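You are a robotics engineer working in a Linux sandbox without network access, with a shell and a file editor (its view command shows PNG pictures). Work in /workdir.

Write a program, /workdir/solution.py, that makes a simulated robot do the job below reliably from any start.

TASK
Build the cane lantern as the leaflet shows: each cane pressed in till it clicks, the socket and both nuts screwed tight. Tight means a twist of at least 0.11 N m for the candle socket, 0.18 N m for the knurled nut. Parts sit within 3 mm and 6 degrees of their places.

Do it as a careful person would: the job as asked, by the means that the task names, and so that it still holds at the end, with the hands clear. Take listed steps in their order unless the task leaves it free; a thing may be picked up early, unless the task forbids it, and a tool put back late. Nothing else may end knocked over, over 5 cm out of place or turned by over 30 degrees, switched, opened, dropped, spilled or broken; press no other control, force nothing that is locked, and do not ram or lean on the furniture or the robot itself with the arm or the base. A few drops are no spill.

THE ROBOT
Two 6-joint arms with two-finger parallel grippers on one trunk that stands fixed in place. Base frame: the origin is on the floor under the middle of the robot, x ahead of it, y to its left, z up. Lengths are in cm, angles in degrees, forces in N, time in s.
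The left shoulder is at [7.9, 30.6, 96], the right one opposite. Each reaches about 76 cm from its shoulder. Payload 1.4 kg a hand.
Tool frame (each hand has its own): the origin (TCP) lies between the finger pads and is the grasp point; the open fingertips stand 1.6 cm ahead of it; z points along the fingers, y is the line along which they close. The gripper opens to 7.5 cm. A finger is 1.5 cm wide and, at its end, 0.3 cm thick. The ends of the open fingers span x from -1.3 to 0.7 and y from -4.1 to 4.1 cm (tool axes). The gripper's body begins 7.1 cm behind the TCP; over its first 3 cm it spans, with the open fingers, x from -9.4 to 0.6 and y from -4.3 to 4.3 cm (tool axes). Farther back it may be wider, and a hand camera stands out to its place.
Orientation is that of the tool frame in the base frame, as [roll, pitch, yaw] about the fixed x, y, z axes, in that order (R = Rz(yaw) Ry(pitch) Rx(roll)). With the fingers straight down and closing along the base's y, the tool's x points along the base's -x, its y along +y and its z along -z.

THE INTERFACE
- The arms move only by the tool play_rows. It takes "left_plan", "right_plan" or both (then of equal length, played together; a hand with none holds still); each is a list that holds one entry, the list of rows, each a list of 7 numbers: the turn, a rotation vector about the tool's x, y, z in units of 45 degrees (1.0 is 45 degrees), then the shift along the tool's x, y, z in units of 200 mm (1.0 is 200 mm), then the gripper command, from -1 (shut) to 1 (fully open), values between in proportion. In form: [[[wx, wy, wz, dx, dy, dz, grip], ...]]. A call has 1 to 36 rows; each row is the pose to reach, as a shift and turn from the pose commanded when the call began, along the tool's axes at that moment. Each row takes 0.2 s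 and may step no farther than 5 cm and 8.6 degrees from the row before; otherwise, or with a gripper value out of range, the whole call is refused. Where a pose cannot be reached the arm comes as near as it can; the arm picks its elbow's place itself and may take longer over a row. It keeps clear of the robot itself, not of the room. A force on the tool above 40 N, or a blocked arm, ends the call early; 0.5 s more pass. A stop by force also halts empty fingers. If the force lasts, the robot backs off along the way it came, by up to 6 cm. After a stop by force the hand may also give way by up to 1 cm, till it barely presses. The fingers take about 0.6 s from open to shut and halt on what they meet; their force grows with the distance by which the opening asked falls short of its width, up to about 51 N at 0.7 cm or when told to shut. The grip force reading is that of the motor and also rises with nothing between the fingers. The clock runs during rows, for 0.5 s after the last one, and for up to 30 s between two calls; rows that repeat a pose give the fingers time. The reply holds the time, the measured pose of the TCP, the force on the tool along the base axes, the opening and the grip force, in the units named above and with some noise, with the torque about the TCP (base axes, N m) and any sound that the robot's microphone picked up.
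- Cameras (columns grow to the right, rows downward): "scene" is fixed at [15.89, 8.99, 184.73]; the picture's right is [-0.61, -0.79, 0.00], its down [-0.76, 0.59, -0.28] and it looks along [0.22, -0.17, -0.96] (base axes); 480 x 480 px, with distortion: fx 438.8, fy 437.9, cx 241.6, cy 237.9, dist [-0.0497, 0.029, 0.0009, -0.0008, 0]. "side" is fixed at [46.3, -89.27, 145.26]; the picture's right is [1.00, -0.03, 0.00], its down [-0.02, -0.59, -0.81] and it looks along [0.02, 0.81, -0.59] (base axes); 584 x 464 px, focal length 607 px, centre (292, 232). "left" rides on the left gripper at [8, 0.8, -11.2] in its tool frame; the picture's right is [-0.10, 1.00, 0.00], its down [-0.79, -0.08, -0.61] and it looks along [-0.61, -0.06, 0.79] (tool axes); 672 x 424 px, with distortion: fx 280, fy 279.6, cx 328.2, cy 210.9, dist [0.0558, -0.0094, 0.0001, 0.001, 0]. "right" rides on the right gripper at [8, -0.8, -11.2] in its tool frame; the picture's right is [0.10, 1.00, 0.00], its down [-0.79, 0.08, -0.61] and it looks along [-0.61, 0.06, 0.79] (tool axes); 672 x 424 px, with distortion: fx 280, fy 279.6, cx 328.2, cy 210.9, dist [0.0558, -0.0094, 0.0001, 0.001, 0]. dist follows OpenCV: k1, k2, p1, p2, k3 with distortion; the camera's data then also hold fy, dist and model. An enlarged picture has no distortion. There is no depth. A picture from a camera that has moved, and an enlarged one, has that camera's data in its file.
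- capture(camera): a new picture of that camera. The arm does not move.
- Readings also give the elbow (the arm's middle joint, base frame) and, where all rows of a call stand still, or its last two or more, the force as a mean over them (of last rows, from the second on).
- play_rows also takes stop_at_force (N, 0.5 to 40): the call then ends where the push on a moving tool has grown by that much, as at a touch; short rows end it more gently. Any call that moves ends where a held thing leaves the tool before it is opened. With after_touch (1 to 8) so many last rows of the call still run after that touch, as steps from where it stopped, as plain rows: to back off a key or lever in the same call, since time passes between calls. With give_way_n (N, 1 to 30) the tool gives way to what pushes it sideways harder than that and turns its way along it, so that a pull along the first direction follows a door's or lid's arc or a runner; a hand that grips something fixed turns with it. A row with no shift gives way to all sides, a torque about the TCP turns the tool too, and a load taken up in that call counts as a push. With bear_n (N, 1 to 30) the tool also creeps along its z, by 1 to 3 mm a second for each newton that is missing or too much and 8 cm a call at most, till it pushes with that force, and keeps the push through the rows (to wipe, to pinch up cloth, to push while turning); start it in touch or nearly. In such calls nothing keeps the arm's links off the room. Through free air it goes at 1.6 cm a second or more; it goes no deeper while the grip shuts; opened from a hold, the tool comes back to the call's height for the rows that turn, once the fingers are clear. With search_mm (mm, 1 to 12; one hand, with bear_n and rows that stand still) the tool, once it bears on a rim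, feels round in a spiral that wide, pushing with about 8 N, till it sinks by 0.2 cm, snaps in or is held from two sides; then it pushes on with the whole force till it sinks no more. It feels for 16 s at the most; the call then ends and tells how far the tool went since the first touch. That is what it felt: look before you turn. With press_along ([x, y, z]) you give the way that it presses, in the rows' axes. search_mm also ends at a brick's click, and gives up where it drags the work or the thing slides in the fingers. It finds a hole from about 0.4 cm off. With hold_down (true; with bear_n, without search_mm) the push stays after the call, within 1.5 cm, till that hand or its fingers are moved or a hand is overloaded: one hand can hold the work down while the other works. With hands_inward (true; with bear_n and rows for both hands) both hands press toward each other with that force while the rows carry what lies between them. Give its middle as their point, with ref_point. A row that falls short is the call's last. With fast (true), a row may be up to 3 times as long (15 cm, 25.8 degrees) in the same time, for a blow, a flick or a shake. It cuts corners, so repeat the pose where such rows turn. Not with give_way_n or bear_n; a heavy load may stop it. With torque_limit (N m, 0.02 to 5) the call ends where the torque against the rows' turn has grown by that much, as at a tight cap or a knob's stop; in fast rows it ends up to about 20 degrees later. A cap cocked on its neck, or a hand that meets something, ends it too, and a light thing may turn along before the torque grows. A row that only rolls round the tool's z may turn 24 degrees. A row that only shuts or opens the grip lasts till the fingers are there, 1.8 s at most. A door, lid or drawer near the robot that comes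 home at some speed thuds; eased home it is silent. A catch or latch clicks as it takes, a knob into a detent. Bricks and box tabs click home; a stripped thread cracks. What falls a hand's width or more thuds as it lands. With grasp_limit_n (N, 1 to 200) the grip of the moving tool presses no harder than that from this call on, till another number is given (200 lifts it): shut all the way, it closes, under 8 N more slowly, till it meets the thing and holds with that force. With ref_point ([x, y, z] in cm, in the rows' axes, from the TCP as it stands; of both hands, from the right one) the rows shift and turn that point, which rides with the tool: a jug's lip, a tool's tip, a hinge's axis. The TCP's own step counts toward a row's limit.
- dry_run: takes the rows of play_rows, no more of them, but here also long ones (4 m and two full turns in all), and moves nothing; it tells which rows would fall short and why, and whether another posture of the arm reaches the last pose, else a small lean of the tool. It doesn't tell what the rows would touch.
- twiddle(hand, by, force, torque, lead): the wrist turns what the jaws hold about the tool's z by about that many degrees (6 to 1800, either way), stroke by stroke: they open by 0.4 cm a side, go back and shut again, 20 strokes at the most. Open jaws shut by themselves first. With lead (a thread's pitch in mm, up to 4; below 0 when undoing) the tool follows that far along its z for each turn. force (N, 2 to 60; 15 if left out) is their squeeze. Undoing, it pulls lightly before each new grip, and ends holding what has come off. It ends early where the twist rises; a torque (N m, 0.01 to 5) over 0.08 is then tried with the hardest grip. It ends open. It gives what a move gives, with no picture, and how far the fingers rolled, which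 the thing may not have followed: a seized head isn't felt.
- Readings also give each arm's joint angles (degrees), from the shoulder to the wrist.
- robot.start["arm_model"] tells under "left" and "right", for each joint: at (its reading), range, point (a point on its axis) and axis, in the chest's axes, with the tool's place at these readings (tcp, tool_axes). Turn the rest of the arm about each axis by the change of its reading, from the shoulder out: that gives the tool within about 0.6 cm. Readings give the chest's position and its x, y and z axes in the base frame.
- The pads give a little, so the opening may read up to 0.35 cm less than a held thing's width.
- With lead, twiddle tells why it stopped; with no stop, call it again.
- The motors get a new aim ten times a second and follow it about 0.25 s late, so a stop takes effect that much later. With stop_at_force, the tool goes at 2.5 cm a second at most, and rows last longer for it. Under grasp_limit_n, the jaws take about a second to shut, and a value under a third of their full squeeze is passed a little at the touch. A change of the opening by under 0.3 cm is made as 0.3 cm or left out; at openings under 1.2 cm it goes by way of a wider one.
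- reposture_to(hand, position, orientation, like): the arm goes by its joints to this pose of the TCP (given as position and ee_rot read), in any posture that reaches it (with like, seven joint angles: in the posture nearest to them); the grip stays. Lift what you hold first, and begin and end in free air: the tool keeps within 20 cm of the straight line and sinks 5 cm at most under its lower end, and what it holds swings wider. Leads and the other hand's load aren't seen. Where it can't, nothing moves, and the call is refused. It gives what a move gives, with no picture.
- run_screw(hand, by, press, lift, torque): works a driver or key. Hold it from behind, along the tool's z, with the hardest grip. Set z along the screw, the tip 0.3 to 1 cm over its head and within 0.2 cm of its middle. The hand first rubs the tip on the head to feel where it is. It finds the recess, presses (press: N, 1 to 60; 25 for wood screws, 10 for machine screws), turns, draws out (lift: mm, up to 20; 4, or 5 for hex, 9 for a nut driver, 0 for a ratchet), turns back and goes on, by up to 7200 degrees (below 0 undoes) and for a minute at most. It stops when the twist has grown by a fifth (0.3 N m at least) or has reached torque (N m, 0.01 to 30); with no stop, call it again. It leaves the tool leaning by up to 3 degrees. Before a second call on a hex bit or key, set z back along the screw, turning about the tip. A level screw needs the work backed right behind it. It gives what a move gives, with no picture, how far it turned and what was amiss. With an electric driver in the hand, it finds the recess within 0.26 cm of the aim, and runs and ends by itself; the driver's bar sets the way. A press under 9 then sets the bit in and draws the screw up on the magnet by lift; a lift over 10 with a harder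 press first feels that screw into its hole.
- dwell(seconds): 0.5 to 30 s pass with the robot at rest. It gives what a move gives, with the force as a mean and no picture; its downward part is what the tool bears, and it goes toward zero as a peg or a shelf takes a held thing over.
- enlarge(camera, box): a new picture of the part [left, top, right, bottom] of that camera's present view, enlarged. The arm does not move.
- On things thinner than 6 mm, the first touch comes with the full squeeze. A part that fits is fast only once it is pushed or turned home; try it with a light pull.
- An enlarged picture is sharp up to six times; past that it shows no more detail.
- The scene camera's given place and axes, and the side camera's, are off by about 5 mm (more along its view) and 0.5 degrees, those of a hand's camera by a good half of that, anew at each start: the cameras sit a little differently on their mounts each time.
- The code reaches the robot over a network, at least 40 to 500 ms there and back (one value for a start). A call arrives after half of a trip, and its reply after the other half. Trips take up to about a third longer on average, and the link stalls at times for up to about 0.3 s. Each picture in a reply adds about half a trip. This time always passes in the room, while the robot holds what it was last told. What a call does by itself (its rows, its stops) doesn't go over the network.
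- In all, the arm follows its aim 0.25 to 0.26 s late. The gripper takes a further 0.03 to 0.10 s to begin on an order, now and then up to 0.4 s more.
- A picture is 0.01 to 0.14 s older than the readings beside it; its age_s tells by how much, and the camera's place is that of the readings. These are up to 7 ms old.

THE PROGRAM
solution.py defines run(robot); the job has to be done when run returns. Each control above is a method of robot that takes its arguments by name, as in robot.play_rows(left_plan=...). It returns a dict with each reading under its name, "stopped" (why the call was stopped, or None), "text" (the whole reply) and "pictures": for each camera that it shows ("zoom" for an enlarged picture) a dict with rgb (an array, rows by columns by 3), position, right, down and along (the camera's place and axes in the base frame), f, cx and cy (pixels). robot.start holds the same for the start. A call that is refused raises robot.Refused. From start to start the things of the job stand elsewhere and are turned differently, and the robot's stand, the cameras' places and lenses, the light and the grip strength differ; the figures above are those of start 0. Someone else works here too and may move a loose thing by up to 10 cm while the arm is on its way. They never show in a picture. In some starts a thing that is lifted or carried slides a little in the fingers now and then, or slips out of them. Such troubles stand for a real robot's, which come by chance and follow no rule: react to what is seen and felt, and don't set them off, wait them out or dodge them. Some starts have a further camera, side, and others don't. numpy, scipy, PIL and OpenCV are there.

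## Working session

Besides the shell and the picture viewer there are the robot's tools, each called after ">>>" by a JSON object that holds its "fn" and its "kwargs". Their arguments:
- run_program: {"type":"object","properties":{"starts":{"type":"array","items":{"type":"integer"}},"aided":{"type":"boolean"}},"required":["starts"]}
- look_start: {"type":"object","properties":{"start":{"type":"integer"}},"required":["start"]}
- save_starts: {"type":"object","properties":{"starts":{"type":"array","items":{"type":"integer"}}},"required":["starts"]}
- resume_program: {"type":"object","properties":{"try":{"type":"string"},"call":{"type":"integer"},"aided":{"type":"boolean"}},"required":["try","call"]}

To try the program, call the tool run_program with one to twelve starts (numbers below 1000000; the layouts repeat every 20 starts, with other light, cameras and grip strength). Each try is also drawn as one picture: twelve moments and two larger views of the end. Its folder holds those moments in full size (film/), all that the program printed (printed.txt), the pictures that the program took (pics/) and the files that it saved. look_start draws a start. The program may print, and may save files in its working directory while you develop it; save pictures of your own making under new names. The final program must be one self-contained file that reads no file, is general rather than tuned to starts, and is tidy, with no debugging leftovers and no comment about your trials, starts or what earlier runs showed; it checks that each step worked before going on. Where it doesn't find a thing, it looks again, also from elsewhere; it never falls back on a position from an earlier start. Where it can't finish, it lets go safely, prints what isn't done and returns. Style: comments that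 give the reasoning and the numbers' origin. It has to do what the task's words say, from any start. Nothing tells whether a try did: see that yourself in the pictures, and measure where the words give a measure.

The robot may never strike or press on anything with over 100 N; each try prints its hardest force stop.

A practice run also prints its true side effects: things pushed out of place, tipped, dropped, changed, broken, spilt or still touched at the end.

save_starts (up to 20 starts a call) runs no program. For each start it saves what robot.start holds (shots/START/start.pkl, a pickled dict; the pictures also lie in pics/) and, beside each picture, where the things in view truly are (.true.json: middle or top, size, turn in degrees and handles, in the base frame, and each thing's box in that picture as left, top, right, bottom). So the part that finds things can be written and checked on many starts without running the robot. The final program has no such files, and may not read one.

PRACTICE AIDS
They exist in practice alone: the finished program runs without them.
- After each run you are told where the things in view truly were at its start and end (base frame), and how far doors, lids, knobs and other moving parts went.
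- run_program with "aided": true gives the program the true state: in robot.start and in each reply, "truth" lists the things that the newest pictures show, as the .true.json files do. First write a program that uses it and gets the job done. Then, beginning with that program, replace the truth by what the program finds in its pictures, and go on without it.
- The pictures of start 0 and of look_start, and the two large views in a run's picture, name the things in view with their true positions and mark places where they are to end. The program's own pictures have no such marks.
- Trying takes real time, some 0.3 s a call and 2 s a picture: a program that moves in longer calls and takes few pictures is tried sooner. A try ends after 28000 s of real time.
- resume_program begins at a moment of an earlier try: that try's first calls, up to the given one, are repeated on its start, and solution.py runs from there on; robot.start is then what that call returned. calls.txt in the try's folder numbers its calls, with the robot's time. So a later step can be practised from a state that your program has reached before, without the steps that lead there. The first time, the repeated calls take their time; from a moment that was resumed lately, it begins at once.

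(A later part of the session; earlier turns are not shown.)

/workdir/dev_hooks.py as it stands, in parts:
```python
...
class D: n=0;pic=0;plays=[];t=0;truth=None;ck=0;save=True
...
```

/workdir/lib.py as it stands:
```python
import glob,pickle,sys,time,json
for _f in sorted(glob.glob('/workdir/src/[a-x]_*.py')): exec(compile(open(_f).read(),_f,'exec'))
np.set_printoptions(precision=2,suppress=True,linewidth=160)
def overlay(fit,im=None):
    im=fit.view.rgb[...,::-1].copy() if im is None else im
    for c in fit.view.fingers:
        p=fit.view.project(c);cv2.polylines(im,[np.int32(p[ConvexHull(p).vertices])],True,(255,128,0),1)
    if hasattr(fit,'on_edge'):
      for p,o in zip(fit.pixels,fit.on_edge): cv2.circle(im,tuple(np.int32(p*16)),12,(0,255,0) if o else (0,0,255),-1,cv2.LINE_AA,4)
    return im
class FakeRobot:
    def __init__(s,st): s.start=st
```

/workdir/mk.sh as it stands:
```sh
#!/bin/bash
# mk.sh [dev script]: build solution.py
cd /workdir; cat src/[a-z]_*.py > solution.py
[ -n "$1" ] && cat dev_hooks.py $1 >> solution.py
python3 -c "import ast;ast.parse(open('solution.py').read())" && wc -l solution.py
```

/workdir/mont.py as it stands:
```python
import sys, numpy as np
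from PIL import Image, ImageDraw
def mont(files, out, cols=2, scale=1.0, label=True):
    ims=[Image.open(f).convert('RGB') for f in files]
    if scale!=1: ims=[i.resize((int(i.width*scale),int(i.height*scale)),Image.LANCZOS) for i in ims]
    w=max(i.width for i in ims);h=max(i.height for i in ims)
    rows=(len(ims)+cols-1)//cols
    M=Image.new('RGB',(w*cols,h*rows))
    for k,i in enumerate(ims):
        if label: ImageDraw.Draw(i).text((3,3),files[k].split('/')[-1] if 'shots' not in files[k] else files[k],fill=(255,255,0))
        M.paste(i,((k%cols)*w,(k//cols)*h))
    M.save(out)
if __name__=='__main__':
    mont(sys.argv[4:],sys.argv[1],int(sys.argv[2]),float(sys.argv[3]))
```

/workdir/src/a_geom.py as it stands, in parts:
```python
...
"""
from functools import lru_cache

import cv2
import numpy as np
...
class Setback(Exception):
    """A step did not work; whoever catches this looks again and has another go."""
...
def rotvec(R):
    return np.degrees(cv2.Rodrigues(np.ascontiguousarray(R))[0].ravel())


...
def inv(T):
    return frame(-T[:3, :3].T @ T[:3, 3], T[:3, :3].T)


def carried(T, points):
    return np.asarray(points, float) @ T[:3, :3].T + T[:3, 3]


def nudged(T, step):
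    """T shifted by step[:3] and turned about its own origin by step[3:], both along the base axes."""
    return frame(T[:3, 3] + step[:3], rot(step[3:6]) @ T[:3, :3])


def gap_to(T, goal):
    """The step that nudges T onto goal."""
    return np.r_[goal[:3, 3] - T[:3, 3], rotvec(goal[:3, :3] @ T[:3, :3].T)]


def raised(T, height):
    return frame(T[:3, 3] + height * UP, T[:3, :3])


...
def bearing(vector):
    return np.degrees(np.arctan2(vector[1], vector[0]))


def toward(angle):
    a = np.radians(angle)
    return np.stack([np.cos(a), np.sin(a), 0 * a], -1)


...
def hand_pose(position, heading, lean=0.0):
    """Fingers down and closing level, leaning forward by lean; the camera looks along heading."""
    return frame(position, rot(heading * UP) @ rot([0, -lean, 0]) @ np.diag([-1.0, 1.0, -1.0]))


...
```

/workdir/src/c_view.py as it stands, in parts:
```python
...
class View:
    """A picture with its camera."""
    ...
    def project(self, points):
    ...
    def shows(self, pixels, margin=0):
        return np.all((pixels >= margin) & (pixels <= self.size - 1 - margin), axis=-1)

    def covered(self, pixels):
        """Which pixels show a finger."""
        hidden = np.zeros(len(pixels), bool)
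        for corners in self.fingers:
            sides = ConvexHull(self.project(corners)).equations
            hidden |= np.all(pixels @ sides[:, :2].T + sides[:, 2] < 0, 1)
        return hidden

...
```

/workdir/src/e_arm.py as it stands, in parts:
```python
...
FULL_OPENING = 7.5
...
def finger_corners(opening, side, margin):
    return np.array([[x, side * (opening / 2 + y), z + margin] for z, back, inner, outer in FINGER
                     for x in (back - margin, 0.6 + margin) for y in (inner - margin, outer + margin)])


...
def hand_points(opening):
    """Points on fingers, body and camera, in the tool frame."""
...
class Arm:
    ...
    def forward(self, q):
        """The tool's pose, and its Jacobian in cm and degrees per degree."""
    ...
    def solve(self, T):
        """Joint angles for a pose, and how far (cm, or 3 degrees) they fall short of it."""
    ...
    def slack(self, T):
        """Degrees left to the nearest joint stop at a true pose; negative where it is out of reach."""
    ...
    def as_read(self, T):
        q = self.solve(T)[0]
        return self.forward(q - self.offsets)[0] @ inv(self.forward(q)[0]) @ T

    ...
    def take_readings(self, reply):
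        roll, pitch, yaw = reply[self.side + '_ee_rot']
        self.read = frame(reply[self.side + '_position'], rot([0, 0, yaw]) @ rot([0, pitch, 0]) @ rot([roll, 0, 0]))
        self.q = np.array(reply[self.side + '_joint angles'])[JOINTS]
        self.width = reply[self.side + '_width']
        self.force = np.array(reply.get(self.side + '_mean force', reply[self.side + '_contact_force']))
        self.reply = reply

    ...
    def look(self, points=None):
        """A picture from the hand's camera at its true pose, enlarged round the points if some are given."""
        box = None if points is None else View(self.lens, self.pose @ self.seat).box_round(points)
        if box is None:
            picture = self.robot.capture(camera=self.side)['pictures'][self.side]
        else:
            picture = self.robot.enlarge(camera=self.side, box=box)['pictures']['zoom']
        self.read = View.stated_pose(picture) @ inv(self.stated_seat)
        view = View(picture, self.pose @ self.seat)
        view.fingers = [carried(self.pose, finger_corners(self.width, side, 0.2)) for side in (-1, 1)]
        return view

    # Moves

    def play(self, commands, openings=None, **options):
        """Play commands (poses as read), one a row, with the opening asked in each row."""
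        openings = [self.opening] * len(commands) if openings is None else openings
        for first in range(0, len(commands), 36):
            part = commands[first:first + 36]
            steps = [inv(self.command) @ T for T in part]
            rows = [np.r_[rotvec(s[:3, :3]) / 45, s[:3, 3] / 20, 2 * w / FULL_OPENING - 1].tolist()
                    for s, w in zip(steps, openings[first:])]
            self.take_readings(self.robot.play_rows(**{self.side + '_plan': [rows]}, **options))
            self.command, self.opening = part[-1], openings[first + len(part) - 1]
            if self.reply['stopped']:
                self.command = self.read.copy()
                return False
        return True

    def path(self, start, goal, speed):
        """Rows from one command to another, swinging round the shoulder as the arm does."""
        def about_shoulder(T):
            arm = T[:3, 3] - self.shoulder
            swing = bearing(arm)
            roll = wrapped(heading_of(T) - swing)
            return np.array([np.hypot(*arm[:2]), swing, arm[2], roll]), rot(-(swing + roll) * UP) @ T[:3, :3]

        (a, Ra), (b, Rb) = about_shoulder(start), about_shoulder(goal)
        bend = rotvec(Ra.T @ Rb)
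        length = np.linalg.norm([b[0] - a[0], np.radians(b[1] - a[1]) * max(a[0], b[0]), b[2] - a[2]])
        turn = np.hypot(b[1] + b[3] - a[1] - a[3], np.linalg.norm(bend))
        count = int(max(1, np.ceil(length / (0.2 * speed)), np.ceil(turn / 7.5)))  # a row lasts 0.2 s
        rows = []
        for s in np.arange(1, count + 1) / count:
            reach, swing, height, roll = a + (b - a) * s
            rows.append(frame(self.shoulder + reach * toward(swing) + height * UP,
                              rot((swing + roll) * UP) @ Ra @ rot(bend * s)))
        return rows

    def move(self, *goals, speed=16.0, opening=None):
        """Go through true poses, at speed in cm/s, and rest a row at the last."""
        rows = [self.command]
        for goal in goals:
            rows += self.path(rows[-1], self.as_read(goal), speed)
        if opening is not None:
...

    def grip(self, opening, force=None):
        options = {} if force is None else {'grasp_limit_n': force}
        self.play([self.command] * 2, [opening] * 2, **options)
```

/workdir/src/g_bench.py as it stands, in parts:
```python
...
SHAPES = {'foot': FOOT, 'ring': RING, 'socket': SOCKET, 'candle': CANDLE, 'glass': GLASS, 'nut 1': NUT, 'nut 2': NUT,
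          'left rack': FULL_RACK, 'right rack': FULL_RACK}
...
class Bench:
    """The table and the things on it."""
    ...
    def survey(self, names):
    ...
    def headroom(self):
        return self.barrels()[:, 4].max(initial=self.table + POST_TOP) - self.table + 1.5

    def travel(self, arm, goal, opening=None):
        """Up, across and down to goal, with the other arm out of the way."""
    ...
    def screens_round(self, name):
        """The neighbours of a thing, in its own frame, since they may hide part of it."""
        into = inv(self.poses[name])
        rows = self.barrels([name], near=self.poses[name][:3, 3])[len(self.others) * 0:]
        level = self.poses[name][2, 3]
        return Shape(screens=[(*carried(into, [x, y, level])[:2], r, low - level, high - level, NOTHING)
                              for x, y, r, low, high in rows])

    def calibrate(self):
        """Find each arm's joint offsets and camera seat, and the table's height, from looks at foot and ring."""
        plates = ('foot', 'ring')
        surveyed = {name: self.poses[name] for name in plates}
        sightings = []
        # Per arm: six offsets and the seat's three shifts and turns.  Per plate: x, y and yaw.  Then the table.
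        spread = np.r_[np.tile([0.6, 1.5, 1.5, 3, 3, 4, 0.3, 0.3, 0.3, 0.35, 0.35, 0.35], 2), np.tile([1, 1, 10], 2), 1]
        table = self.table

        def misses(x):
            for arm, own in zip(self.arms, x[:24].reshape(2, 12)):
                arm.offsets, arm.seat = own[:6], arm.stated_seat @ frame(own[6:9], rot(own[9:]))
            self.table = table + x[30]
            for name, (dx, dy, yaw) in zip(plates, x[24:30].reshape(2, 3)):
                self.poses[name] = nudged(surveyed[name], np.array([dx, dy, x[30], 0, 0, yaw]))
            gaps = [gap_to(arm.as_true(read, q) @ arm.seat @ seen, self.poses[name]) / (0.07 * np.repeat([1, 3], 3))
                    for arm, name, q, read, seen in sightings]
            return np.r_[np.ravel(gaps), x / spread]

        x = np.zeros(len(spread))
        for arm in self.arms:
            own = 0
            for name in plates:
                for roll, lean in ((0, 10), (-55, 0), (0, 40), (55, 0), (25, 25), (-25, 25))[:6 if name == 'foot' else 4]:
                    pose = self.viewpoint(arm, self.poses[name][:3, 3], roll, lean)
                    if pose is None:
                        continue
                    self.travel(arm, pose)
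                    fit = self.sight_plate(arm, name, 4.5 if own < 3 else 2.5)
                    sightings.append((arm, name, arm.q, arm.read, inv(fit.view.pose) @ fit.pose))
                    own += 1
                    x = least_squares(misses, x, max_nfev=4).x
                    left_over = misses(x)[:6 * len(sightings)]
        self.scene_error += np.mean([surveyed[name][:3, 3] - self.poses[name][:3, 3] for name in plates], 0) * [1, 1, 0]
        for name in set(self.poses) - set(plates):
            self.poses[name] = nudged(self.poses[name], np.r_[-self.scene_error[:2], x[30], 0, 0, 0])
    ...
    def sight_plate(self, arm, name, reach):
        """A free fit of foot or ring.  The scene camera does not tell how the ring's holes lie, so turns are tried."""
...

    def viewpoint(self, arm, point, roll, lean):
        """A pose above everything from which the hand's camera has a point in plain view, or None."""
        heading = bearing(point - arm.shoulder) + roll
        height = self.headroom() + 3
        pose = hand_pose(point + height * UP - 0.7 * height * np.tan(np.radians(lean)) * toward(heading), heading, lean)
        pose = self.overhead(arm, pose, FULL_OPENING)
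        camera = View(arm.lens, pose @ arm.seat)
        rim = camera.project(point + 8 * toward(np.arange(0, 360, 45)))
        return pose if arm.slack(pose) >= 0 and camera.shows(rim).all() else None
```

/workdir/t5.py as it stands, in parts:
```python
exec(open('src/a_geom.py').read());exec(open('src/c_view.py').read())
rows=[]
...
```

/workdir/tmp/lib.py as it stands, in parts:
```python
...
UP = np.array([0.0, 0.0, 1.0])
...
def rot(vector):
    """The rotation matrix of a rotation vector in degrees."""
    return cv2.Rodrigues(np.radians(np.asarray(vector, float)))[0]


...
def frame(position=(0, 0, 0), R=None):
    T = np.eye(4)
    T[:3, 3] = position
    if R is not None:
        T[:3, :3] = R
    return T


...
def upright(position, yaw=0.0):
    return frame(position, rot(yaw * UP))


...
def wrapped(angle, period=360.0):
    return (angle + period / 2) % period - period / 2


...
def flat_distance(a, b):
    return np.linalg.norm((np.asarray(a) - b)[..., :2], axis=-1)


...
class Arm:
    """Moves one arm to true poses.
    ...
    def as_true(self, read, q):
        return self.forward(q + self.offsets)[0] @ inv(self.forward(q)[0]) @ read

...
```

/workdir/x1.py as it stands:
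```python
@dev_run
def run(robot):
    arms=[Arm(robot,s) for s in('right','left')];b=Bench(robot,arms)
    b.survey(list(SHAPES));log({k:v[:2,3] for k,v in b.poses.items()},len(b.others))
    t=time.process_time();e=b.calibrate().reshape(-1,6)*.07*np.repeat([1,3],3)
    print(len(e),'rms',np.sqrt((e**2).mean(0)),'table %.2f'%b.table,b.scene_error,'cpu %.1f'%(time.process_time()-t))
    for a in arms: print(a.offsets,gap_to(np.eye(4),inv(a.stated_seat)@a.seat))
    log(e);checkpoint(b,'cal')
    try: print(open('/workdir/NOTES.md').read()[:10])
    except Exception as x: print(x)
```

```bash
cd /workdir && python3 - <<'E'
s=open('src/e_arm.py').read()
i=s.index("    def play(self");j=s.index("    def grip(self")
s=s[:i]+'''    def play(self, commands, openings=None, **options):
        """Play commands (poses as read), one a row, with the opening asked in each row.  False if it was stopped."""
        openings = [self.opening] * len(commands) if openings is None else openings
        for first in range(0, len(commands), 36):
            part = commands[first:first + 36]
            steps = [inv(self.command) @ T for T in part]
            rows = [np.r_[rotvec(s[:3, :3]) / 45, s[:3, 3] / 20, 2 * w / FULL_OPENING - 1].tolist()
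                    for s, w in zip(steps, openings[first:])]
            self.take_readings(self.robot.play_rows(**{self.side + '_plan': [rows]}, **options))
            self.command, self.opening = part[-1], openings[first + len(part) - 1]
            if self.reply['stopped'] or 'out of reach' in self.reply['text']:
                self.command = self.read.copy()
                return False
        return True

    @staticmethod
    def line(start, goal, speed):
        """Rows along a straight line, at speed in cm/s; a row lasts 0.2 s and may turn by 8.6 degrees."""
        gap = gap_to(start, goal)
        count = int(max(1, np.ceil(np.linalg.norm(gap[:3]) / (0.2 * speed)), np.ceil(np.linalg.norm(gap[3:]) / 8)))
        return [nudged(start, gap * k / count) for k in range(1, count + 1)]

    def sweep(self, start, goal, speed):
        """Rows that turn all joints evenly, which keeps clear of their stops, lifted where that way would sag."""
        (a, _), (b, _) = self.solve(start), self.solve(goal)
        ends = [gap_to(self.forward(q)[0], T) for q, T in ((a, start), (b, goal))]
        way = [nudged(self.forward(a + (b - a) * s)[0], ends[0] * (1 - s) + ends[1] * s) for s in np.linspace(0, 1, 201)]
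        gaps = np.array([gap_to(*pair) for pair in zip(way, way[1:])])
        effort = np.cumsum(np.maximum(np.linalg.norm(gaps[:, :3], axis=1) / (0.2 * speed), np.linalg.norm(gaps[:, 3:], axis=1) / 7))
        count, rows = int(np.ceil(effort[-1])), []
        for k in 1 + np.searchsorted(effort, effort[-1] * np.arange(1, count) / max(count, 1)):
            sag = np.interp(k, [0, 200], [start[2, 3], goal[2, 3]]) - way[k][2, 3]
            while sag > 0.3 and self.solve(raised(way[k], sag + 0.3))[1] > 0.01:
                sag -= 0.5
            rows.append(raised(way[k], max(sag, 0)))
        return rows + [goal]

    def move(self, *goals, speed=16.0, opening=None):
        """Go through true poses and rest a row at the last.  Short or upright stretches are straight."""
        rows = [self.command]
        for goal in map(self.as_read, goals):
            gap = gap_to(rows[-1], goal)
            straight = np.linalg.norm(gap[:2]) < 4 and np.linalg.norm(gap[3:]) < 10
            rows += (self.line if straight else self.sweep)(rows[-1], goal, speed)
        if opening is not None:
            self.opening = opening
        if not self.play(rows[1:] + rows[-1:]):
            raise Setback('a move was cut short')

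    def steer(self, goal, speed=4.0):
        """A short move to a true pose that makes up for the way the tool now trails its command."""
        target = nudged(self.command, gap_to(self.read, self.as_read(goal)))
        if not self.play(self.line(self.command, target, speed) + [target]):
            raise Setback('a move was cut short')

'''+s[j:]
s=s.replace('''        view = View(picture, self.pose @ self.seat)
        view.fingers = [carried(self.pose, finger_corners(self.width, side, 0.2)) for side in (-1, 1)]
        return view
''','''        return self.view_from(self.pose, self.width, picture)

    def view_from(self, pose, opening, picture=None):
        view = View(picture or self.lens, pose @ self.seat)
        view.fingers = [carried(pose, finger_corners(opening, side, 0.2)) for side in (-1, 1)]
        return view
''').replace("View(self.lens, self.pose @ self.seat).box_round","self.view_from(self.pose, self.width).box_round")
open('src/e_arm.py','w').write(s)
s=open('src/g_bench.py').read()
s=s.replace('''                for roll, lean in ((0, 10), (-55, 0), (0, 40), (55, 0), (25, 25), (-25, 25))[:6 if name == 'foot' else 4]:
                    pose = self.viewpoint(arm, self.poses[name][:3, 3], roll, lean)
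                    if pose is None:
                        continue
''','''                for pose in self.viewpoints(arm, self.poses[name][:3, 3], 5):
''').replace("np.tile([1, 1, 10], 2), 1]","np.tile([1, 1, 10], 2), 0.4]")
i=s.index("    def viewpoint(self")
s=s[:i]+'''    def viewpoints(self, arm, point, count):
        """Poses above everything with a plate at point in plain view: the nearest, then the most unlike postures."""
        rim, options = point + 8 * toward(np.arange(0, 360, 30)), []
        for roll, lean, back, aside in product((0, -35, 35, -70, 70), (0, 15, 30, 45), (0, 6, 12, 20), (0, 10, 20)):
            swing = bearing(point - arm.shoulder)
            pose = hand_pose(point - back * toward(swing + roll) - aside * toward(swing), swing + roll, lean)
            pose = raised(pose, self.headroom() + 1 + point[2] - carried(pose, hand_points(FULL_OPENING))[:, 2].min())
            view = arm.view_from(pose, FULL_OPENING)
            pixels = view.project(rim)
            if view.shows(pixels, 15).all() and view.covered(pixels).mean() < 0.3 and arm.slack(pose) > 3:
                options.append((np.linalg.norm(view.pose[:3, 3] - point), arm.solve(pose)[0], pose))
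        options.sort(key=lambda option: option[0])
        options = [option for option in options if option[0] < options[0][0] + 12]
        chosen = options[:1]
        while len(chosen) < min(count, len(options)):
            chosen.append(max(options, key=lambda o: min(np.linalg.norm((o[1] - c[1]) * [1, 1, 1, 1, 1, 0.5]) for c in chosen)))
        return [pose for _, _, pose in sorted(chosen, key=lambda c: (c is not chosen[0], c[1][5]))]

'''
s=s.replace("[len(self.others) * 0:]","")
open('src/g_bench.py','w').write(s)
s=open('src/a_geom.py').read()
s=s.replace("from functools import lru_cache\n","from functools import lru_cache\nfrom itertools import product\n")
open('src/a_geom.py','w').write(s)
E
sed -i '/try: print(open/,$d' x1.py; ./mk.sh x1.py
```

```text
1032 solution.py
```

>>> {"fn": "run_program", "kwargs": {"starts": [0,2]}}

```text
start 0: the program ran to its end; ended at 98 s after 52 calls; force stops 0; side effects: none; picture: runs/010_start0/film.png
truly, at the start (base frame, cm): lantern foot middle [51.2, -14.7, 79.0], turned 93.0 degrees; short candle middle [34.9, -6.6, 75.9], turned 107.0 degrees; lantern glass middle [35.3, -20.3, 77.8], turned 59.0 degrees; lantern ring middle [50.6, 6.3, 74.7], turned -74.0 degrees; candle socket middle [61.5, -27.8, 75.5], turned -55.0 degrees; lantern cane middle [39.5, 23.0, 78.7], turned -90.0 degrees; lantern cane middle [43.3, 23.0, 78.7], turned -90.0 degrees; lantern cane middle [47.1, 23.0, 78.7], turned -90.0 degrees; lantern cane middle [50.9, 23.0, 78.7], turned -90.0 degrees; lantern cane middle [54.7, 23.0, 78.7], turned -90.0 degrees; lantern cane middle [58.5, 23.0, 78.7], turned -90.0 degrees; lantern cane middle [39.5, -39.0, 78.7], turned -90.0 degrees; lantern cane middle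 [43.3, -39.0, 78.7], turned -90.0 degrees; lantern cane middle [47.1, -39.0, 78.7], turned -90.0 degrees; lantern cane middle [50.9, -39.0, 78.7], turned -90.0 degrees; lantern cane middle [54.7, -39.0, 78.7], turned -90.0 degrees
truly, at the end (base frame, cm): lantern foot middle [51.2, -14.7, 79.0], turned 93.0 degrees; short candle middle [34.9, -6.6, 75.9], turned 107.0 degrees; lantern glass middle [35.3, -20.3, 77.8], turned 59.0 degrees; lantern ring middle [50.6, 6.3, 74.7], turned -74.0 degrees; candle socket middle [61.5, -27.8, 75.5], turned -55.0 degrees; lantern cane middle [39.5, 23.0, 78.7], turned -90.0 degrees; lantern cane middle [43.3, 23.0, 78.7], turned -90.0 degrees; lantern cane middle [47.1, 23.0, 78.7], turned -90.0 degrees; lantern cane middle [50.9, 23.0, 78.7], turned -90.0 degrees; lantern cane middle [54.7, 23.0, 78.7], turned -90.0 degrees; lantern cane middle [58.5, 23.0, 78.7], turned -90.0 degrees; lantern cane middle [39.5, -39.0, 78.7], turned -90.0 degrees; lantern cane middle [43.3, -39.0, 78.7], turned -90.0 degrees; lantern cane middle [47.1, -39.0, 78.7], turned -90.0 degrees; lantern cane middle [50.9, -39.0, 78.7], turned -90.0 degrees; lantern cane middle [54.7, -39.0, 78.7], turned -90.0 degrees
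20 rms [0.48 0.4  0.67 0.58 0.72 0.22] table 72.69 [-1.01  1.67  0.  ] cpu 11.5
[-2.24  0.28  1.38 -2.5  -0.65  5.5 ] [ 0.45 -0.38 -0.31 -0.16 -0.43 -0.44]
[ 0.34  1.9  -1.14 -3.4  -0.04 -3.33] [ 0.17 -1.05  0.09  0.   -0.83 -0.89]

start 2: the program ran to its end; ended at 55 s after 29 calls; force stops 0; side effects: none; picture: runs/010_start2/film.png
truly, at the start (base frame, cm): lantern foot middle [53.2, 1.5, 79.0], turned 5.0 degrees; short candle middle [47.2, -39.2, 75.9], turned -145.0 degrees; lantern glass middle [77.6, -25.2, 77.8], turned 21.0 degrees; lantern ring middle [38.2, 21.6, 74.7], turned -14.0 degrees; candle socket middle [50.3, -12.6, 75.5], turned -38.0 degrees; lantern cane middle [39.5, 33.0, 78.7], turned -90.0 degrees; lantern cane middle [43.3, 33.0, 78.7], turned -90.0 degrees; lantern cane middle [47.1, 33.0, 78.7], turned -90.0 degrees; lantern cane middle [50.9, 33.0, 78.7], turned -90.0 degrees; lantern cane middle [54.7, 33.0, 78.7], turned -90.0 degrees; lantern cane middle [58.5, 33.0, 78.7], turned -90.0 degrees; lantern cane middle [39.5, -29.0, 78.7], turned -90.0 degrees; lantern cane middle [43.3, -29.0, 78.7], turned -90.0 degrees; lantern cane middle [47.1, -29.0, 78.7], turned -90.0 degrees; lantern cane middle [50.9, -29.0, 78.7], turned -90.0 degrees; lantern cane middle [54.7, -29.0, 78.7], turned -90.0 degrees
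truly, at the end (base frame, cm): lantern foot middle [53.2, 1.5, 79.0], turned 5.0 degrees; short candle middle [47.2, -39.2, 75.9], turned -145.0 degrees; lantern glass middle [77.6, -25.2, 77.8], turned 21.0 degrees; lantern ring middle [38.2, 21.6, 74.7], turned -14.0 degrees; candle socket middle [50.3, -12.6, 75.5], turned -38.0 degrees; lantern cane middle [39.5, 33.0, 78.7], turned -90.0 degrees; lantern cane middle [43.3, 33.0, 78.7], turned -90.0 degrees; lantern cane middle [47.1, 33.0, 78.7], turned -90.0 degrees; lantern cane middle [50.9, 33.0, 78.7], turned -90.0 degrees; lantern cane middle [54.7, 33.0, 78.7], turned -90.0 degrees; lantern cane middle [58.5, 33.0, 78.7], turned -90.0 degrees; lantern cane middle [39.5, -29.0, 78.7], turned -90.0 degrees; lantern cane middle [43.3, -29.0, 78.7], turned -90.0 degrees; lantern cane middle [47.1, -29.0, 78.7], turned -90.0 degrees; lantern cane middle [50.9, -29.0, 78.7], turned -90.0 degrees; lantern cane middle [54.7, -29.0, 78.7], turned -90.0 degrees
Traceback (most recent call last):
  File "solution.py", line 1021, in run
    try: body(spy)
         ~~~~^^^^^
  File "solution.py", line 1029, in run
    t=time.process_time();e=b.calibrate().reshape(-1,6)*.07*np.repeat([1,3],3)
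                            ~~~~~~~~~~~^^
  File "solution.py", line 911, in calibrate
    fit = self.sight_plate(arm, name, 4.5 if own < 3 else 2.5)
  File "solution.py", line 934, in sight_plate
    raise Lost('the %s is not where it was' % name)
<run_path>.Lost: the ring is not where it was
```

```bash
cd /workdir && grep -v "step \[ *-\?0\.0\?[0-9]\? *-\?0\.0\?[0-9]\? *-\?0\.0\?[0-9]\? *-\?0\.0" runs/010_start0/log.txt | cut -c1-150| head -60; tail -n 22 runs/010_start2/log.txt | head -8| cut -c1-200;  python3 mont.py tmp/m.png 3 0.6 $(ls runs/010_start2/f*.jpg | tail -n 1) $(ls runs/010_start0/f002[57]*.jpg runs/010_start0/f005*jpg | awk 'NR%2==0'| head -5)
```

```text
[11 7s] {'left rack': array([49. , 23.5]), 'right rack': array([ 49.  , -38.25]), 'foot': array([ 51.38, -14.33]), 'ring': array([50.66,  6.74]), 'soc
[13 14s]    fit f0013_1.jpg r7.8 sup 0.98 n 509 step [-0.62 -0.07 -0.64  0.67  2.29  4.27]
[13 14s]    fit f0013_2.jpg r7.8 sup 0.98 n 509 step [-0.  0.  0.  0.  0.  0.]
[15 18s]    fit f0015_3.jpg r7.8 sup 0.98 n 531 step [ 0.49  0.45  0.34 -1.71 -0.63 -0.62]
[15 18s]    fit f0015_4.jpg r7.8 sup 0.98 n 531 step [ 0.   -0.   -0.   -0.   -0.01  0.  ]
[17 21s]    fit f0017_5.jpg r7.8 sup 0.90 n 524 step [ 0.   -0.33 -0.2  -0.32 -0.02  0.28]
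[17 21s]    fit f0017_6.jpg r7.8 sup 0.90 n 525 step [ 0.   -0.   -0.   -0.   -0.   -0.01]
[19 26s]    fit f0019_7.jpg r7.8 sup 0.95 n 527 step [ 0.12  0.16  0.04  0.08 -0.95  0.14]
[19 26s]    fit f0019_8.jpg r7.8 sup 0.95 n 527 step [ 0.  0.  0. -0. -0.  0.]
[21 29s]    fit f0021_9.jpg r7.8 sup 0.96 n 548 step [-0.06  0.13  0.13  0.53 -0.12  0.05]
[21 29s]    fit f0021_10.jpg r7.8 sup 0.96 n 548 step [ 0.  0.  0.  0. -0.  0.]
[23 34s]    fit f0023_11.jpg r7.8 sup 1.00 n 412 step [0.24 0.21 0.22 0.63 0.27 3.79]
[23 34s]    fit f0023_12.jpg r7.8 sup 1.00 n 412 step [-0.  0.  0.  0.  0.  0.]
[25 38s]    fit f0025_13.jpg r7.8 sup 0.86 n 357 step [-0.38 -0.19 -0.03  0.51  0.44 -0.27]
[25 38s]    fit f0025_14.jpg r7.8 sup 0.86 n 357 step [-0. -0.  0. -0.  0. -0.]
[27 42s]    fit f0027_15.jpg r7.8 sup 0.89 n 412 step [ 0.02  0.18  0.22  0.45 -0.05  0.1 ]
[27 42s]    fit f0027_16.jpg r7.8 sup 0.89 n 412 step [ 0.  0. -0.  0. -0.  0.]
[29 44s]    fit f0029_17.jpg r7.8 sup 1.00 n 412 step [-0.02  0.09  0.15  0.28  0.16  0.1 ]
[29 44s]    fit f0029_18.jpg r7.8 sup 1.00 n 412 step [-0.  0.  0.  0.  0.  0.]
[31 48s]    fit f0031_19.jpg r7.8 sup 0.92 n 412 step [-0.24 -0.03 -0.03  0.07  0.58  0.2 ]
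[31 48s]    fit f0031_20.jpg r7.8 sup 0.92 n 412 step [-0. -0.  0. -0.  0.  0.]
[34 60s]    fit f0034_21.jpg r7.8 sup 0.95 n 541 step [ 0.45 -0.4   0.53  2.15 -1.29  0.72]
[34 60s]    fit f0034_22.jpg r7.8 sup 0.95 n 541 step [ 0.  0.  0.  0. -0.  0.]
[36 66s]    fit f0036_23.jpg r7.8 sup 0.95 n 554 step [-0.3   0.07 -0.3   1.66 -0.57 -0.48]
[36 66s]    fit f0036_24.jpg r7.8 sup 0.95 n 554 step [-0.  0. -0.  0.  0.  0.]
[38 69s]    fit f0038_25.jpg r7.8 sup 0.99 n 494 step [-1.66 -1.58  3.24 -2.84  2.49 -0.4 ]
[40 72s]    fit f0040_27.jpg r7.8 sup 0.91 n 528 step [ 1.31  3.25 -2.51  1.89 -0.53 -0.85]
[42 76s]    fit f0042_29.jpg r7.8 sup 0.91 n 540 step [ 0.01 -0.38 -0.82  1.16  0.78 -0.71]
[42 76s]    fit f0042_30.jpg r7.8 sup 0.91 n 540 step [-0.   -0.   -0.    0.    0.   -0.01]
[44 80s]    fit f0044_31.jpg r7.8 sup 1.00 n 412 step [ 0.05  0.53 -0.92 -2.51  0.58 -0.49]
[46 85s]    fit f0046_33.jpg r7.8 sup 0.94 n 374 step [-2.31  0.26 -0.9   0.92  1.17 -1.28]
[46 85s]    fit f0046_34.jpg r7.8 sup 0.94 n 374 step [-0.  0.  0.  0.  0. -0.]
[48 89s]    fit f0048_35.jpg r7.8 sup 1.00 n 412 step [-0.76  1.22 -1.34  1.27  2.91  0.02]
[48 89s]    fit f0048_36.jpg r7.8 sup 1.00 n 412 step [-0.  0.  0.  0.  0. -0.]
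[50 93s]    fit f0050_37.jpg r7.8 sup 0.93 n 366 step [-0.33 -0.43 -0.68  0.53  0.93 -0.12]
[50 93s]    fit f0050_38.jpg r7.8 sup 0.93 n 366 step [ 0. -0. -0.  0. -0. -0.]
[52 98s]    fit f0052_39.jpg r7.8 sup 0.92 n 412 step [ 0.51 -0.34  0.01  0.76  0.37 -0.17]
[52 98s]    fit f0052_40.jpg r7.8 sup 0.92 n 412 step [ 0. -0. -0.  0. -0. -0.]
[52 98s] [[ 0.29 -0.13  0.06  0.62 -0.13 -0.19]
 [ 0.21 -0.09  0.23 -0.1  -0.09 -0.12]
 [ 0.13 -0.15  0.09  0.03  0.15 -0.24]
 [ 0.14 -0.12 -0.08 -0.11 -0.09 -0.18]
 [ 0.35 -0.18 -0.02  0.16 -0.62 -0.27]
 [-0.31  0.07 -0.07 -0.18 -0.12 -0.25]
 [-0.1   0.22  0.11 -0.39 -0.48  0.06]
 [-0.27 -0.01 -0.23 -0.41 -0.01 -0.13]
 [-0.18 -0.06 -0.11 -0.25 -0.1  -0.19]
 [-0.23  0.18 -0.06 -0.18 -0.44 -0.35]
 [-0.15 -0.43  0.19  0.13 -0.42  0.13]
 [ 0.41 -0.37  0.37 -0.06 -0.48  0.31]
 [-1.64  1.54 -2.72  1.96  1.77  0.31]
 [ 0.22 -0.09  0.23 -0.15 -0.36  0.13]
 [ 0.03  0.04 -0.04 -0.27 -0.16  0.13]
 [-0.15 -0.2   0.44  0.57 -0.75  0.19]
 [ 0.84 -0.17  0.54 -0.25 -0.98  0.43]
 [ 0.44 -0.44  0.78 -1.02 -1.87  0.06]
 [ 0.28  0.21  0.32 -0.4  -0.79  0.03]
 [-0.33  0.19 -0.01 -0.57 -0.35  0.14]]
[52 98s] CHECKPOINT cal call 52
[27 50s]    fit f0027_24.jpg r7.8 sup 0.77 n 412 step [-0.   -0.    0.   -0.01  0.    0.06]
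[27 50s]    fit f0027_25.jpg r7.8 sup 0.77 n 412 step [-0.13  0.12 -0.    0.11 -0.04 -8.47]
[27 50s]    fit f0027_26.jpg r7.8 sup 0.77 n 412 step [ 0.   -0.    0.   -0.01 -0.   -0.05]
[29 55s]    fit f0029_27.jpg r7.8 sup 0.60 n 412 step [ 0.12 -0.04  0.17  0.14  0.39  0.12]
[29 55s]    fit f0029_28.jpg r7.8 sup 0.58 n 412 step [-0.   -0.    0.    0.01  0.   -0.02]
[29 55s]    fit f0029_29.jpg r7.8 sup 0.51 n 412 step [0.35 0.28 0.06 0.25 0.59 8.03]
[29 55s]    fit f0029_30.jpg r7.8 sup 0.58 n 412 step [-0.25 -0.26  0.1  -0.13 -0.2   0.64]
[29 55s]    fit f0029_31.jpg r7.8 sup 0.59 n 412 step [ 0.12 -0.05  0.18  0.17  0.41 -8.28]
```

View /workdir/tmp/m.png

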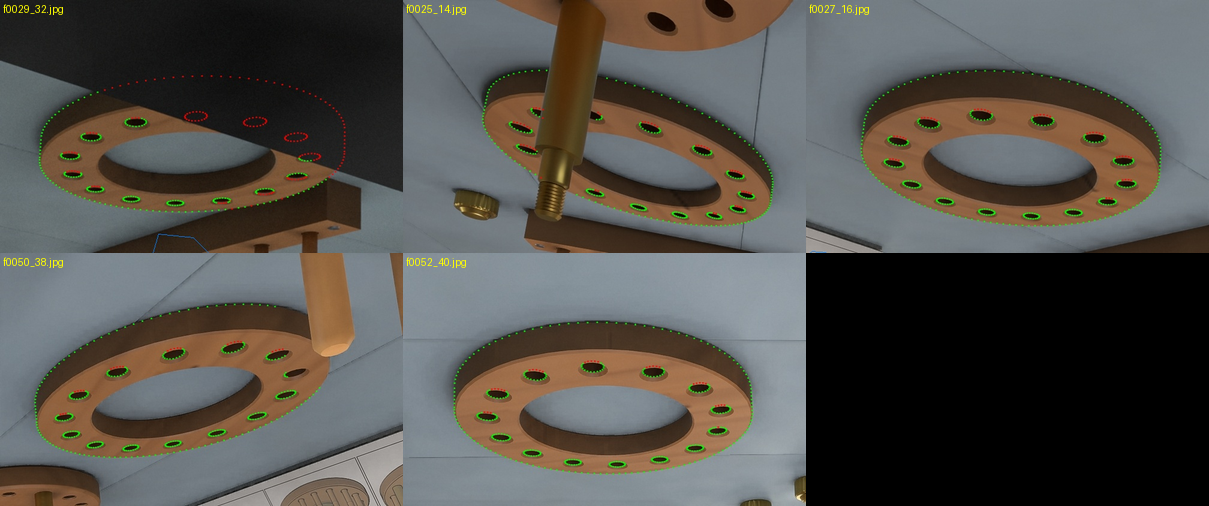

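```bash
cd /workdir && python3 - <<'E'
from lib import *
for p in pickle.load(open(f'runs/010_start0/plays.pkl','rb'))[2:]: print(p[0],p[1],p[5],p[5]-p[3][-1])
s=open('src/g_bench.py').read()
s=s.replace('''        for roll, lean, back, aside in product((0, -35, 35, -70, 70), (0, 15, 30, 45), (0, 6, 12, 20), (0, 10, 20)):
            swing = bearing(point - arm.shoulder)
            pose = hand_pose(point - back * toward(swing + roll) - aside * toward(swing), swing + roll, lean)
            pose = raised(pose, self.headroom() + 1 + point[2] - carried(pose, hand_points(FULL_OPENING))[:, 2].min())
            view = arm.view_from(pose, FULL_OPENING)
            pixels = view.project(rim)
            if view.shows(pixels, 15).all() and view.covered(pixels).mean() < 0.3 and arm.slack(pose) > 3:
''','''        swing, level = bearing(point - arm.shoulder), self.table + self.headroom() + 1
        for roll, lean, back, higher in product((0, -35, 35, -70, 70), (0, 12, 25, 40), (-4, 2, 8, 14, 20), (0, 8)):
            pose = hand_pose(point - back * toward(swing + roll / 2), swing + roll, lean)
            pose = raised(pose, level + higher - carried(pose, hand_points(FULL_OPENING))[:, 2].min())
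            view = arm.view_from(pose, FULL_OPENING)
            pixels, eye = view.project(rim), view.pose[:3, 3]
            steep = flat_distance(eye, point) < 1.2 * (eye[2] - point[2])  # at a flat angle the holes close up
            if steep and view.shows(pixels, 15).all() and view.covered(pixels).mean() < 0.3 and arm.slack(pose) > 3:
''')
open('src/g_bench.py','w').write(s)
E
cat > x2.py <<'E'
@dev_run
def run(robot):
    D.save=False
    arms=[Arm(robot,s) for s in('right','left')];b=Bench(robot,arms)
    b.survey(list(SHAPES));out=[]
    for a in arms:
      for name in('foot','ring'):
        V=b.viewpoints(a,b.poses[name][:3,3],14)
        for i in np.random.RandomState(0).permutation(len(V)):
            b.travel(a,V[i]);r0=a.read.copy()
            try: f=b.sight_plate(a,name,4.5)
            except Lost: continue
            out.append((a.side,name,a.q,a.read,inv(f.view.pose)@f.pose,f.support,D.plays[-1],r0))
    pickle.dump((out,{k:v for k,v in robot.start.items()}),open('cal.pkl','wb'));print(len(out))
E
./mk.sh x2.py
```

```text
right 12 [19.  30.7 86.8 47.7 89.8  0. ] [-0.06 -0.21 -0.04  0.45 -0.2   0.01]
right 14 [ -10.9   48.    59.8   78.7   62.3 -102.9] [ 0.11  0.03 -0.66  0.13  0.16  0.56]
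right 16 [-10.3  -5.3 139.   24.1  51.6 -61.3] [-0.08 -0.25 -0.38  0.58  0.32 -0.3 ]
right 18 [ 48.2  -5.8 138.1  25.1 130.   50.1] [-0.23 -0.44 -0.25  0.25 -0.48 -0.23]
right 20 [ 49.2  46.8  60.1  79.3 120.6  96. ] [-0.09 -0.77  0.89 -0.7   0.35 -0.59]
right 22 [39.7 60.7 33.2 72.  91.3 -4.6] [ 0.18  0.59 -1.63  0.95  0.55  0.43]
right 24 [   7.6   28.2   95.6   69.1   47.1 -111.6] [ 0.32  0.21  0.02 -0.22  0.09  0.64]
right 26 [ 39.3  -1.7 138.6  -0.6  90.5  -5.5] [-0.22  0.23 -0.39  0.51 -0.21 -0.42]
right 28 [39.5 30.5 89.4 30.6 90.6 -5. ] [-0.02 -0.36  0.33 -0.33 -0.09 -0.05]
right 30 [ 62.   24.1 101.6  57.7 135.3  88.7] [-0.29  0.2  -0.02 -0.37 -0.32 -0.33]
right 32 [-69.9   0.5 111.4  58.7  90.9  -5. ] [ 0.01 -0.08  0.12 -0.27  0.24  0.08]
left 33 [ 47.1  46.3  63.2  45.7 107.5  33.7] [-0.2  -1.26  1.77 -0.83 -0.42 -0.36]
left 35 [ 21.   62.4  33.8  88.3  45.1 -92.7] [ 0.22  0.07 -0.83  0.34  0.37  0.22]
left 37 [ 35.8  33.8  81.8  64.8  75.1 -75.6] [-0.08  0.01  1.93 -1.24 -0.26 -0.04]
left 39 [ 31.1  18.  109.3  23.5  57.8 -38.9] [ 0.28  0.5  -0.47  0.59  0.33 -0.31]
left 41 [ 59.9  10.9 122.4  17.4 123.1  44.4] [-0.16 -0.09 -0.13  0.25 -0.27 -0.19]
left 43 [33.3 47.2 57.4 66.9 99.7 42.9] [ 0.22  0.2  -0.79  0.49  0.21  0.33]
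left 45 [  0.6  36.9  81.8  72.8  45.3 -98. ] [ 0.22  0.38 -0.29  0.16  0.04  0.02]
left 47 [ 35.8  19.5 104.2  58.9  90.  -59.7] [-0.27  0.03  0.04 -0.16 -0.25 -0.65]
left 49 [  6.6 -11.8 144.8  21.3  53.8 -44.5] [-0.02  0.23 -0.5   0.63  0.21 -0.42]
left 51 [ 53.    1.2 133.1  21.3 127.2  53.4] [-0.01  0.07  0.26 -0.4  -0.37 -0.3 ]
1039 solution.py
```

>>> {"fn": "run_program", "kwargs": {"starts": [0,2], "aided": true}}

```text
start 0: the program ran to its end; ended at 212 s after 112 calls; force stops 0; side effects: none; picture: runs/011_start0/film.png
truly, at the start (base frame, cm): lantern foot middle [51.2, -14.7, 79.0], turned 93.0 degrees; short candle middle [34.9, -6.6, 75.9], turned 107.0 degrees; lantern glass middle [35.3, -20.3, 77.8], turned 59.0 degrees; lantern ring middle [50.6, 6.3, 74.7], turned -74.0 degrees; candle socket middle [61.5, -27.8, 75.5], turned -55.0 degrees; lantern cane middle [39.5, 23.0, 78.7], turned -90.0 degrees; lantern cane middle [43.3, 23.0, 78.7], turned -90.0 degrees; lantern cane middle [47.1, 23.0, 78.7], turned -90.0 degrees; lantern cane middle [50.9, 23.0, 78.7], turned -90.0 degrees; lantern cane middle [54.7, 23.0, 78.7], turned -90.0 degrees; lantern cane middle [58.5, 23.0, 78.7], turned -90.0 degrees; lantern cane middle [39.5, -39.0, 78.7], turned -90.0 degrees; lantern cane middle [43.3, -39.0, 78.7], turned -90.0 degrees; lantern cane middle [47.1, -39.0, 78.7], turned -90.0 degrees; lantern cane middle [50.9, -39.0, 78.7], turned -90.0 degrees; lantern cane middle [54.7, -39.0, 78.7], turned -90.0 degrees
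truly, at the end (base frame, cm): lantern foot middle [51.2, -14.7, 79.0], turned 93.0 degrees; short candle middle [34.9, -6.6, 75.9], turned 107.0 degrees; lantern glass middle [35.3, -20.3, 77.8], turned 59.0 degrees; lantern ring middle [50.6, 6.3, 74.7], turned -74.0 degrees; candle socket middle [61.5, -27.8, 75.5], turned -55.0 degrees; lantern cane middle [39.5, 23.0, 78.7], turned -90.0 degrees; lantern cane middle [43.3, 23.0, 78.7], turned -90.0 degrees; lantern cane middle [47.1, 23.0, 78.7], turned -90.0 degrees; lantern cane middle [50.9, 23.0, 78.7], turned -90.0 degrees; lantern cane middle [54.7, 23.0, 78.7], turned -90.0 degrees; lantern cane middle [58.5, 23.0, 78.7], turned -90.0 degrees; lantern cane middle [39.5, -39.0, 78.7], turned -90.0 degrees; lantern cane middle [43.3, -39.0, 78.7], turned -90.0 degrees; lantern cane middle [47.1, -39.0, 78.7], turned -90.0 degrees; lantern cane middle [50.9, -39.0, 78.7], turned -90.0 degrees; lantern cane middle [54.7, -39.0, 78.7], turned -90.0 degrees
50

start 2: the program ran to its end; ended at 272 s after 124 calls; force stops 0; side effects: none; picture: runs/011_start2/film.png
truly, at the start (base frame, cm): lantern foot middle [53.2, 1.5, 79.0], turned 5.0 degrees; short candle middle [47.2, -39.2, 75.9], turned -145.0 degrees; lantern glass middle [77.6, -25.2, 77.8], turned 21.0 degrees; lantern ring middle [38.2, 21.6, 74.7], turned -14.0 degrees; candle socket middle [50.3, -12.6, 75.5], turned -38.0 degrees; lantern cane middle [39.5, 33.0, 78.7], turned -90.0 degrees; lantern cane middle [43.3, 33.0, 78.7], turned -90.0 degrees; lantern cane middle [47.1, 33.0, 78.7], turned -90.0 degrees; lantern cane middle [50.9, 33.0, 78.7], turned -90.0 degrees; lantern cane middle [54.7,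 33.0, 78.7], turned -90.0 degrees; lantern cane middle [58.5, 33.0, 78.7], turned -90.0 degrees; lantern cane middle [39.5, -29.0, 78.7], turned -90.0 degrees; lantern cane middle [43.3, -29.0, 78.7], turned -90.0 degrees; lantern cane middle [47.1, -29.0, 78.7], turned -90.0 degrees; lantern cane middle [50.9, -29.0, 78.7], turned -90.0 degrees; lantern cane middle [54.7, -29.0, 78.7], turned -90.0 degrees
truly, at the end (base frame, cm): lantern foot middle [53.2, 1.5, 79.0], turned 5.0 degrees; short candle middle [47.2, -39.2, 75.9], turned -145.0 degrees; lantern glass middle [77.6, -25.2, 77.8], turned 21.0 degrees; lantern ring middle [38.2, 21.6, 74.7], turned -14.0 degrees; candle socket middle [50.3, -12.6, 75.5], turned -38.0 degrees; lantern cane middle [39.5, 33.0, 78.7], turned -90.0 degrees; lantern cane middle [43.3, 33.0, 78.7], turned -90.0 degrees; lantern cane middle [47.1, 33.0, 78.7], turned -90.0 degrees; lantern cane middle [50.9, 33.0, 78.7], turned -90.0 degrees; lantern cane middle [54.7, 33.0, 78.7], turned -90.0 degrees; lantern cane middle [58.5, 33.0, 78.7], turned -90.0 degrees; lantern cane middle [39.5, -29.0, 78.7], turned -90.0 degrees; lantern cane middle [43.3, -29.0, 78.7], turned -90.0 degrees; lantern cane middle [47.1, -29.0, 78.7], turned -90.0 degrees; lantern cane middle [50.9, -29.0, 78.7], turned -90.0 degrees; lantern cane middle [54.7, -29.0, 78.7], turned -90.0 degrees
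55
```

```bash
cd /workdir && cat > t12.py <<'E'
from lib import *
for run in('011_start0','011_start2'):
  out,st=pickle.load(open(f'runs/{run}/cal.pkl','rb'));T={t['name']:t for t in st['truth']}
  P0={n:upright([*T['lantern '+n]['centre'][:2],74],T['lantern '+n]['yaw']) for n in('foot','ring')}
  for h in('right','left'):
    a=Arm(FakeRobot(st),h);obs=[o for o in out if o[0]==h]
    def joints(q):
        T_,J=a.forward(q);com=carried(T_,[-4.4,0,-12]);Jc=J[:3]+np.radians(np.cross(J[3:].T,com-T_[:3,3])).T
        return np.degrees(Jc[2])/100 # m per rad
    G=np.array([joints(o[2]) for o in obs]);S=np.array([np.sign(np.round(o[6][3][-1]-o[6][3][0],2)) for o in obs])
    for mode in('base','grav','back','gsign','scale','sin'):
      def res(x):
        seat=a.stated_seat@frame(x[6:9],rot(x[9:12]));r=[]
        for k,(_,n,q,read,CP,sup,pl,r0) in enumerate(obs):
            a.offsets=x[:6]+x[12:18]*{'base':0,'grav':G[k]*5,'back':S[k],'gsign':np.tanh(G[k]/.005),'scale':(q-[20,30,90,50,90,0])/50,'sin':np.cos(np.radians(q))}[mode]
            g=gap_to(a.as_true(read,q)@seat@CP,P0[n]);g[5]=wrapped(g[5]-x[18+(n=='ring')],360/14) 
            if abs(g[3:5]).max()>20:
                W=a.as_true(read,q)@seat@CP;g[3:5]=np.degrees(np.cross(W[:3,2],UP))[:2];g[5]=wrapped(bearing(P0[n][:,0])-bearing(W[:,0])-x[18+(n=='ring')],360/14)
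            W=a.as_true(read,q)@seat@CP;g[3:5]=np.degrees(np.cross(W[:3,2],UP))[:2];g[5]=wrapped(bearing(P0[n][:,0])-bearing(W[:,0])-x[18+(n=='ring')],360/14)
            r.append(g/[.07,.07,.07,.2,.2,.2])
        return np.r_[np.ravel(r),x[:12]/[1,1.5,1.5,3,3,4,.3,.3,.3,.35,.35,.35],x[12:18]/2,x[18:]/.4]
      r=least_squares(res,np.zeros(20),loss='soft_l1',max_nfev=15);e=r.fun[:6*len(obs)].reshape(-1,6)*[.07,.07,.07,.2,.2,.2]
      print(run[4:],h,mode,'cost %.0f'%r.cost,r.x[:12] if mode=='base' else r.x[12:18],'rms',np.sqrt((e**2).mean(0)),'max %.2f'%abs(e[:,:3]).max())
    print('moved after reply',np.array([np.linalg.norm(o[7][:3,3]-o[3][:3,3]) for o in obs]).max())
E
python3 t12.py
```

```text
start0 right base cost 117 [-0.27 -0.29  1.07 -1.28 -0.37  5.14  0.24  0.15 -0.81 -0.52 -0.11 -0.18] rms [0.1  0.1  0.16 0.33 0.28 0.15] max 0.34
start0 right grav cost 73 [-0.   -0.75  0.09 -1.1  -2.38 -0.01] rms [0.06 0.07 0.08 0.18 0.3  0.15] max 0.17
start0 right back cost 95 [-0.16  0.07  0.04  0.06 -0.07 -0.01] rms [0.07 0.09 0.14 0.29 0.27 0.1 ] max 0.31
start0 right gsign cost 110 [ 0.    0.27 -0.66 -0.25 -0.05 -0.2 ] rms [0.08 0.11 0.17 0.31 0.25 0.15] max 0.39
start0 right scale cost 70 [ 0.07  0.25 -0.45 -0.7  -0.48  0.12] rms [0.08 0.06 0.09 0.19 0.28 0.11] max 0.19
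start0 right sin cost 74 [ 0.07 -0.5   0.59  0.95  0.56 -0.04] rms [0.08 0.06 0.1  0.19 0.28 0.15] max 0.20
moved after reply 0.34428859441895115
start0 left base cost 222 [ 0.86 -0.6   1.27 -2.87  0.06 -1.14  0.12 -0.76 -0.81 -0.73  0.24  0.09] rms [0.17 0.27 0.31 0.52 0.72 0.17] max 0.91
start0 left grav cost 123 [ 0.   -1.72  1.69 -2.11 -5.77 -0.02] rms [0.16 0.21 0.11 0.22 0.36 0.19] max 0.75
start0 left back cost 192 [-0.2   0.24  0.09 -0.06 -0.08 -0.03] rms [0.2  0.23 0.28 0.4  0.6  0.12] max 0.77
start0 left gsign cost 214 [ 0.    0.58 -0.87 -0.34 -0.17 -0.66] rms [0.2  0.28 0.34 0.45 0.61 0.17] max 0.96
start0 left scale cost 97 [ 0.71  0.8  -0.81 -0.65 -0.74  0.17] rms [0.15 0.13 0.1  0.21 0.41 0.17] max 0.44
start0 left sin cost 106 [-1.09 -1.53  0.97  0.67  0.75  0.07] rms [0.15 0.14 0.12 0.21 0.41 0.22] max 0.49
moved after reply 0.17535475365691666
start2 right base cost 200 [ 0.58 -2.86  4.17 -3.97 -1.8  -1.43  0.18 -0.11 -0.08 -0.09  0.15 -0.01] rms [0.19 0.3  0.24 0.22 0.18 0.17] max 0.75
start2 right grav cost 159 [ 0.   -0.97 -0.33  1.69 -2.34  0.  ] rms [0.14 0.3  0.13 0.21 0.23 0.18] max 0.57
start2 right back cost 176 [-0.04  0.08 -0.07  0.04 -0.02  0.07] rms [0.17 0.29 0.19 0.21 0.22 0.15] max 0.63
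start2 right gsign cost 185 [-0.    1.9  -2.61  0.05 -0.41  0.16] rms [0.17 0.28 0.23 0.25 0.21 0.19] max 0.71
start2 right scale cost 93 [ 0.89  0.67 -0.59 -0.6  -1.11  0.22] rms [0.13 0.13 0.08 0.19 0.2  0.18] max 0.32
start2 right sin cost 107 [-1.29 -1.12  0.79  0.64  1.27 -0.18] rms [0.12 0.14 0.09 0.19 0.21 0.26] max 0.29
moved after reply 0.43770667193038193
start2 left base cost 94 [-0.24  0.32  0.15  0.3   0.47  0.23 -0.08  0.14  0.21 -0.25  0.04  0.07] rms [0.13 0.1  0.07 0.3  0.27 0.15] max 0.30
start2 left grav cost 64 [ 0.   -0.28 -0.68 -0.8  -1.22 -0.  ] rms [0.07 0.1  0.07 0.28 0.12 0.15] max 0.20
start2 left back cost 77 [-0.14 -0.02  0.03  0.   -0.03  0.01] rms [0.12 0.07 0.06 0.3  0.26 0.09] max 0.37
start2 left gsign cost 76 [ 0.   -0.19  0.04 -0.26 -0.1  -0.01] rms [0.08 0.1  0.06 0.3  0.22 0.15] max 0.22
start2 left scale cost 72 [-0.28 -0.39 -0.47 -0.36 -0.    0.06] rms [0.09 0.08 0.08 0.28 0.19 0.12] max 0.20
start2 left sin cost 79 [ 0.7   0.15  0.3   0.38  0.07 -0.01] rms [0.11 0.09 0.09 0.26 0.17 0.13] max 0.24
moved after reply 0.17311804985153514
```

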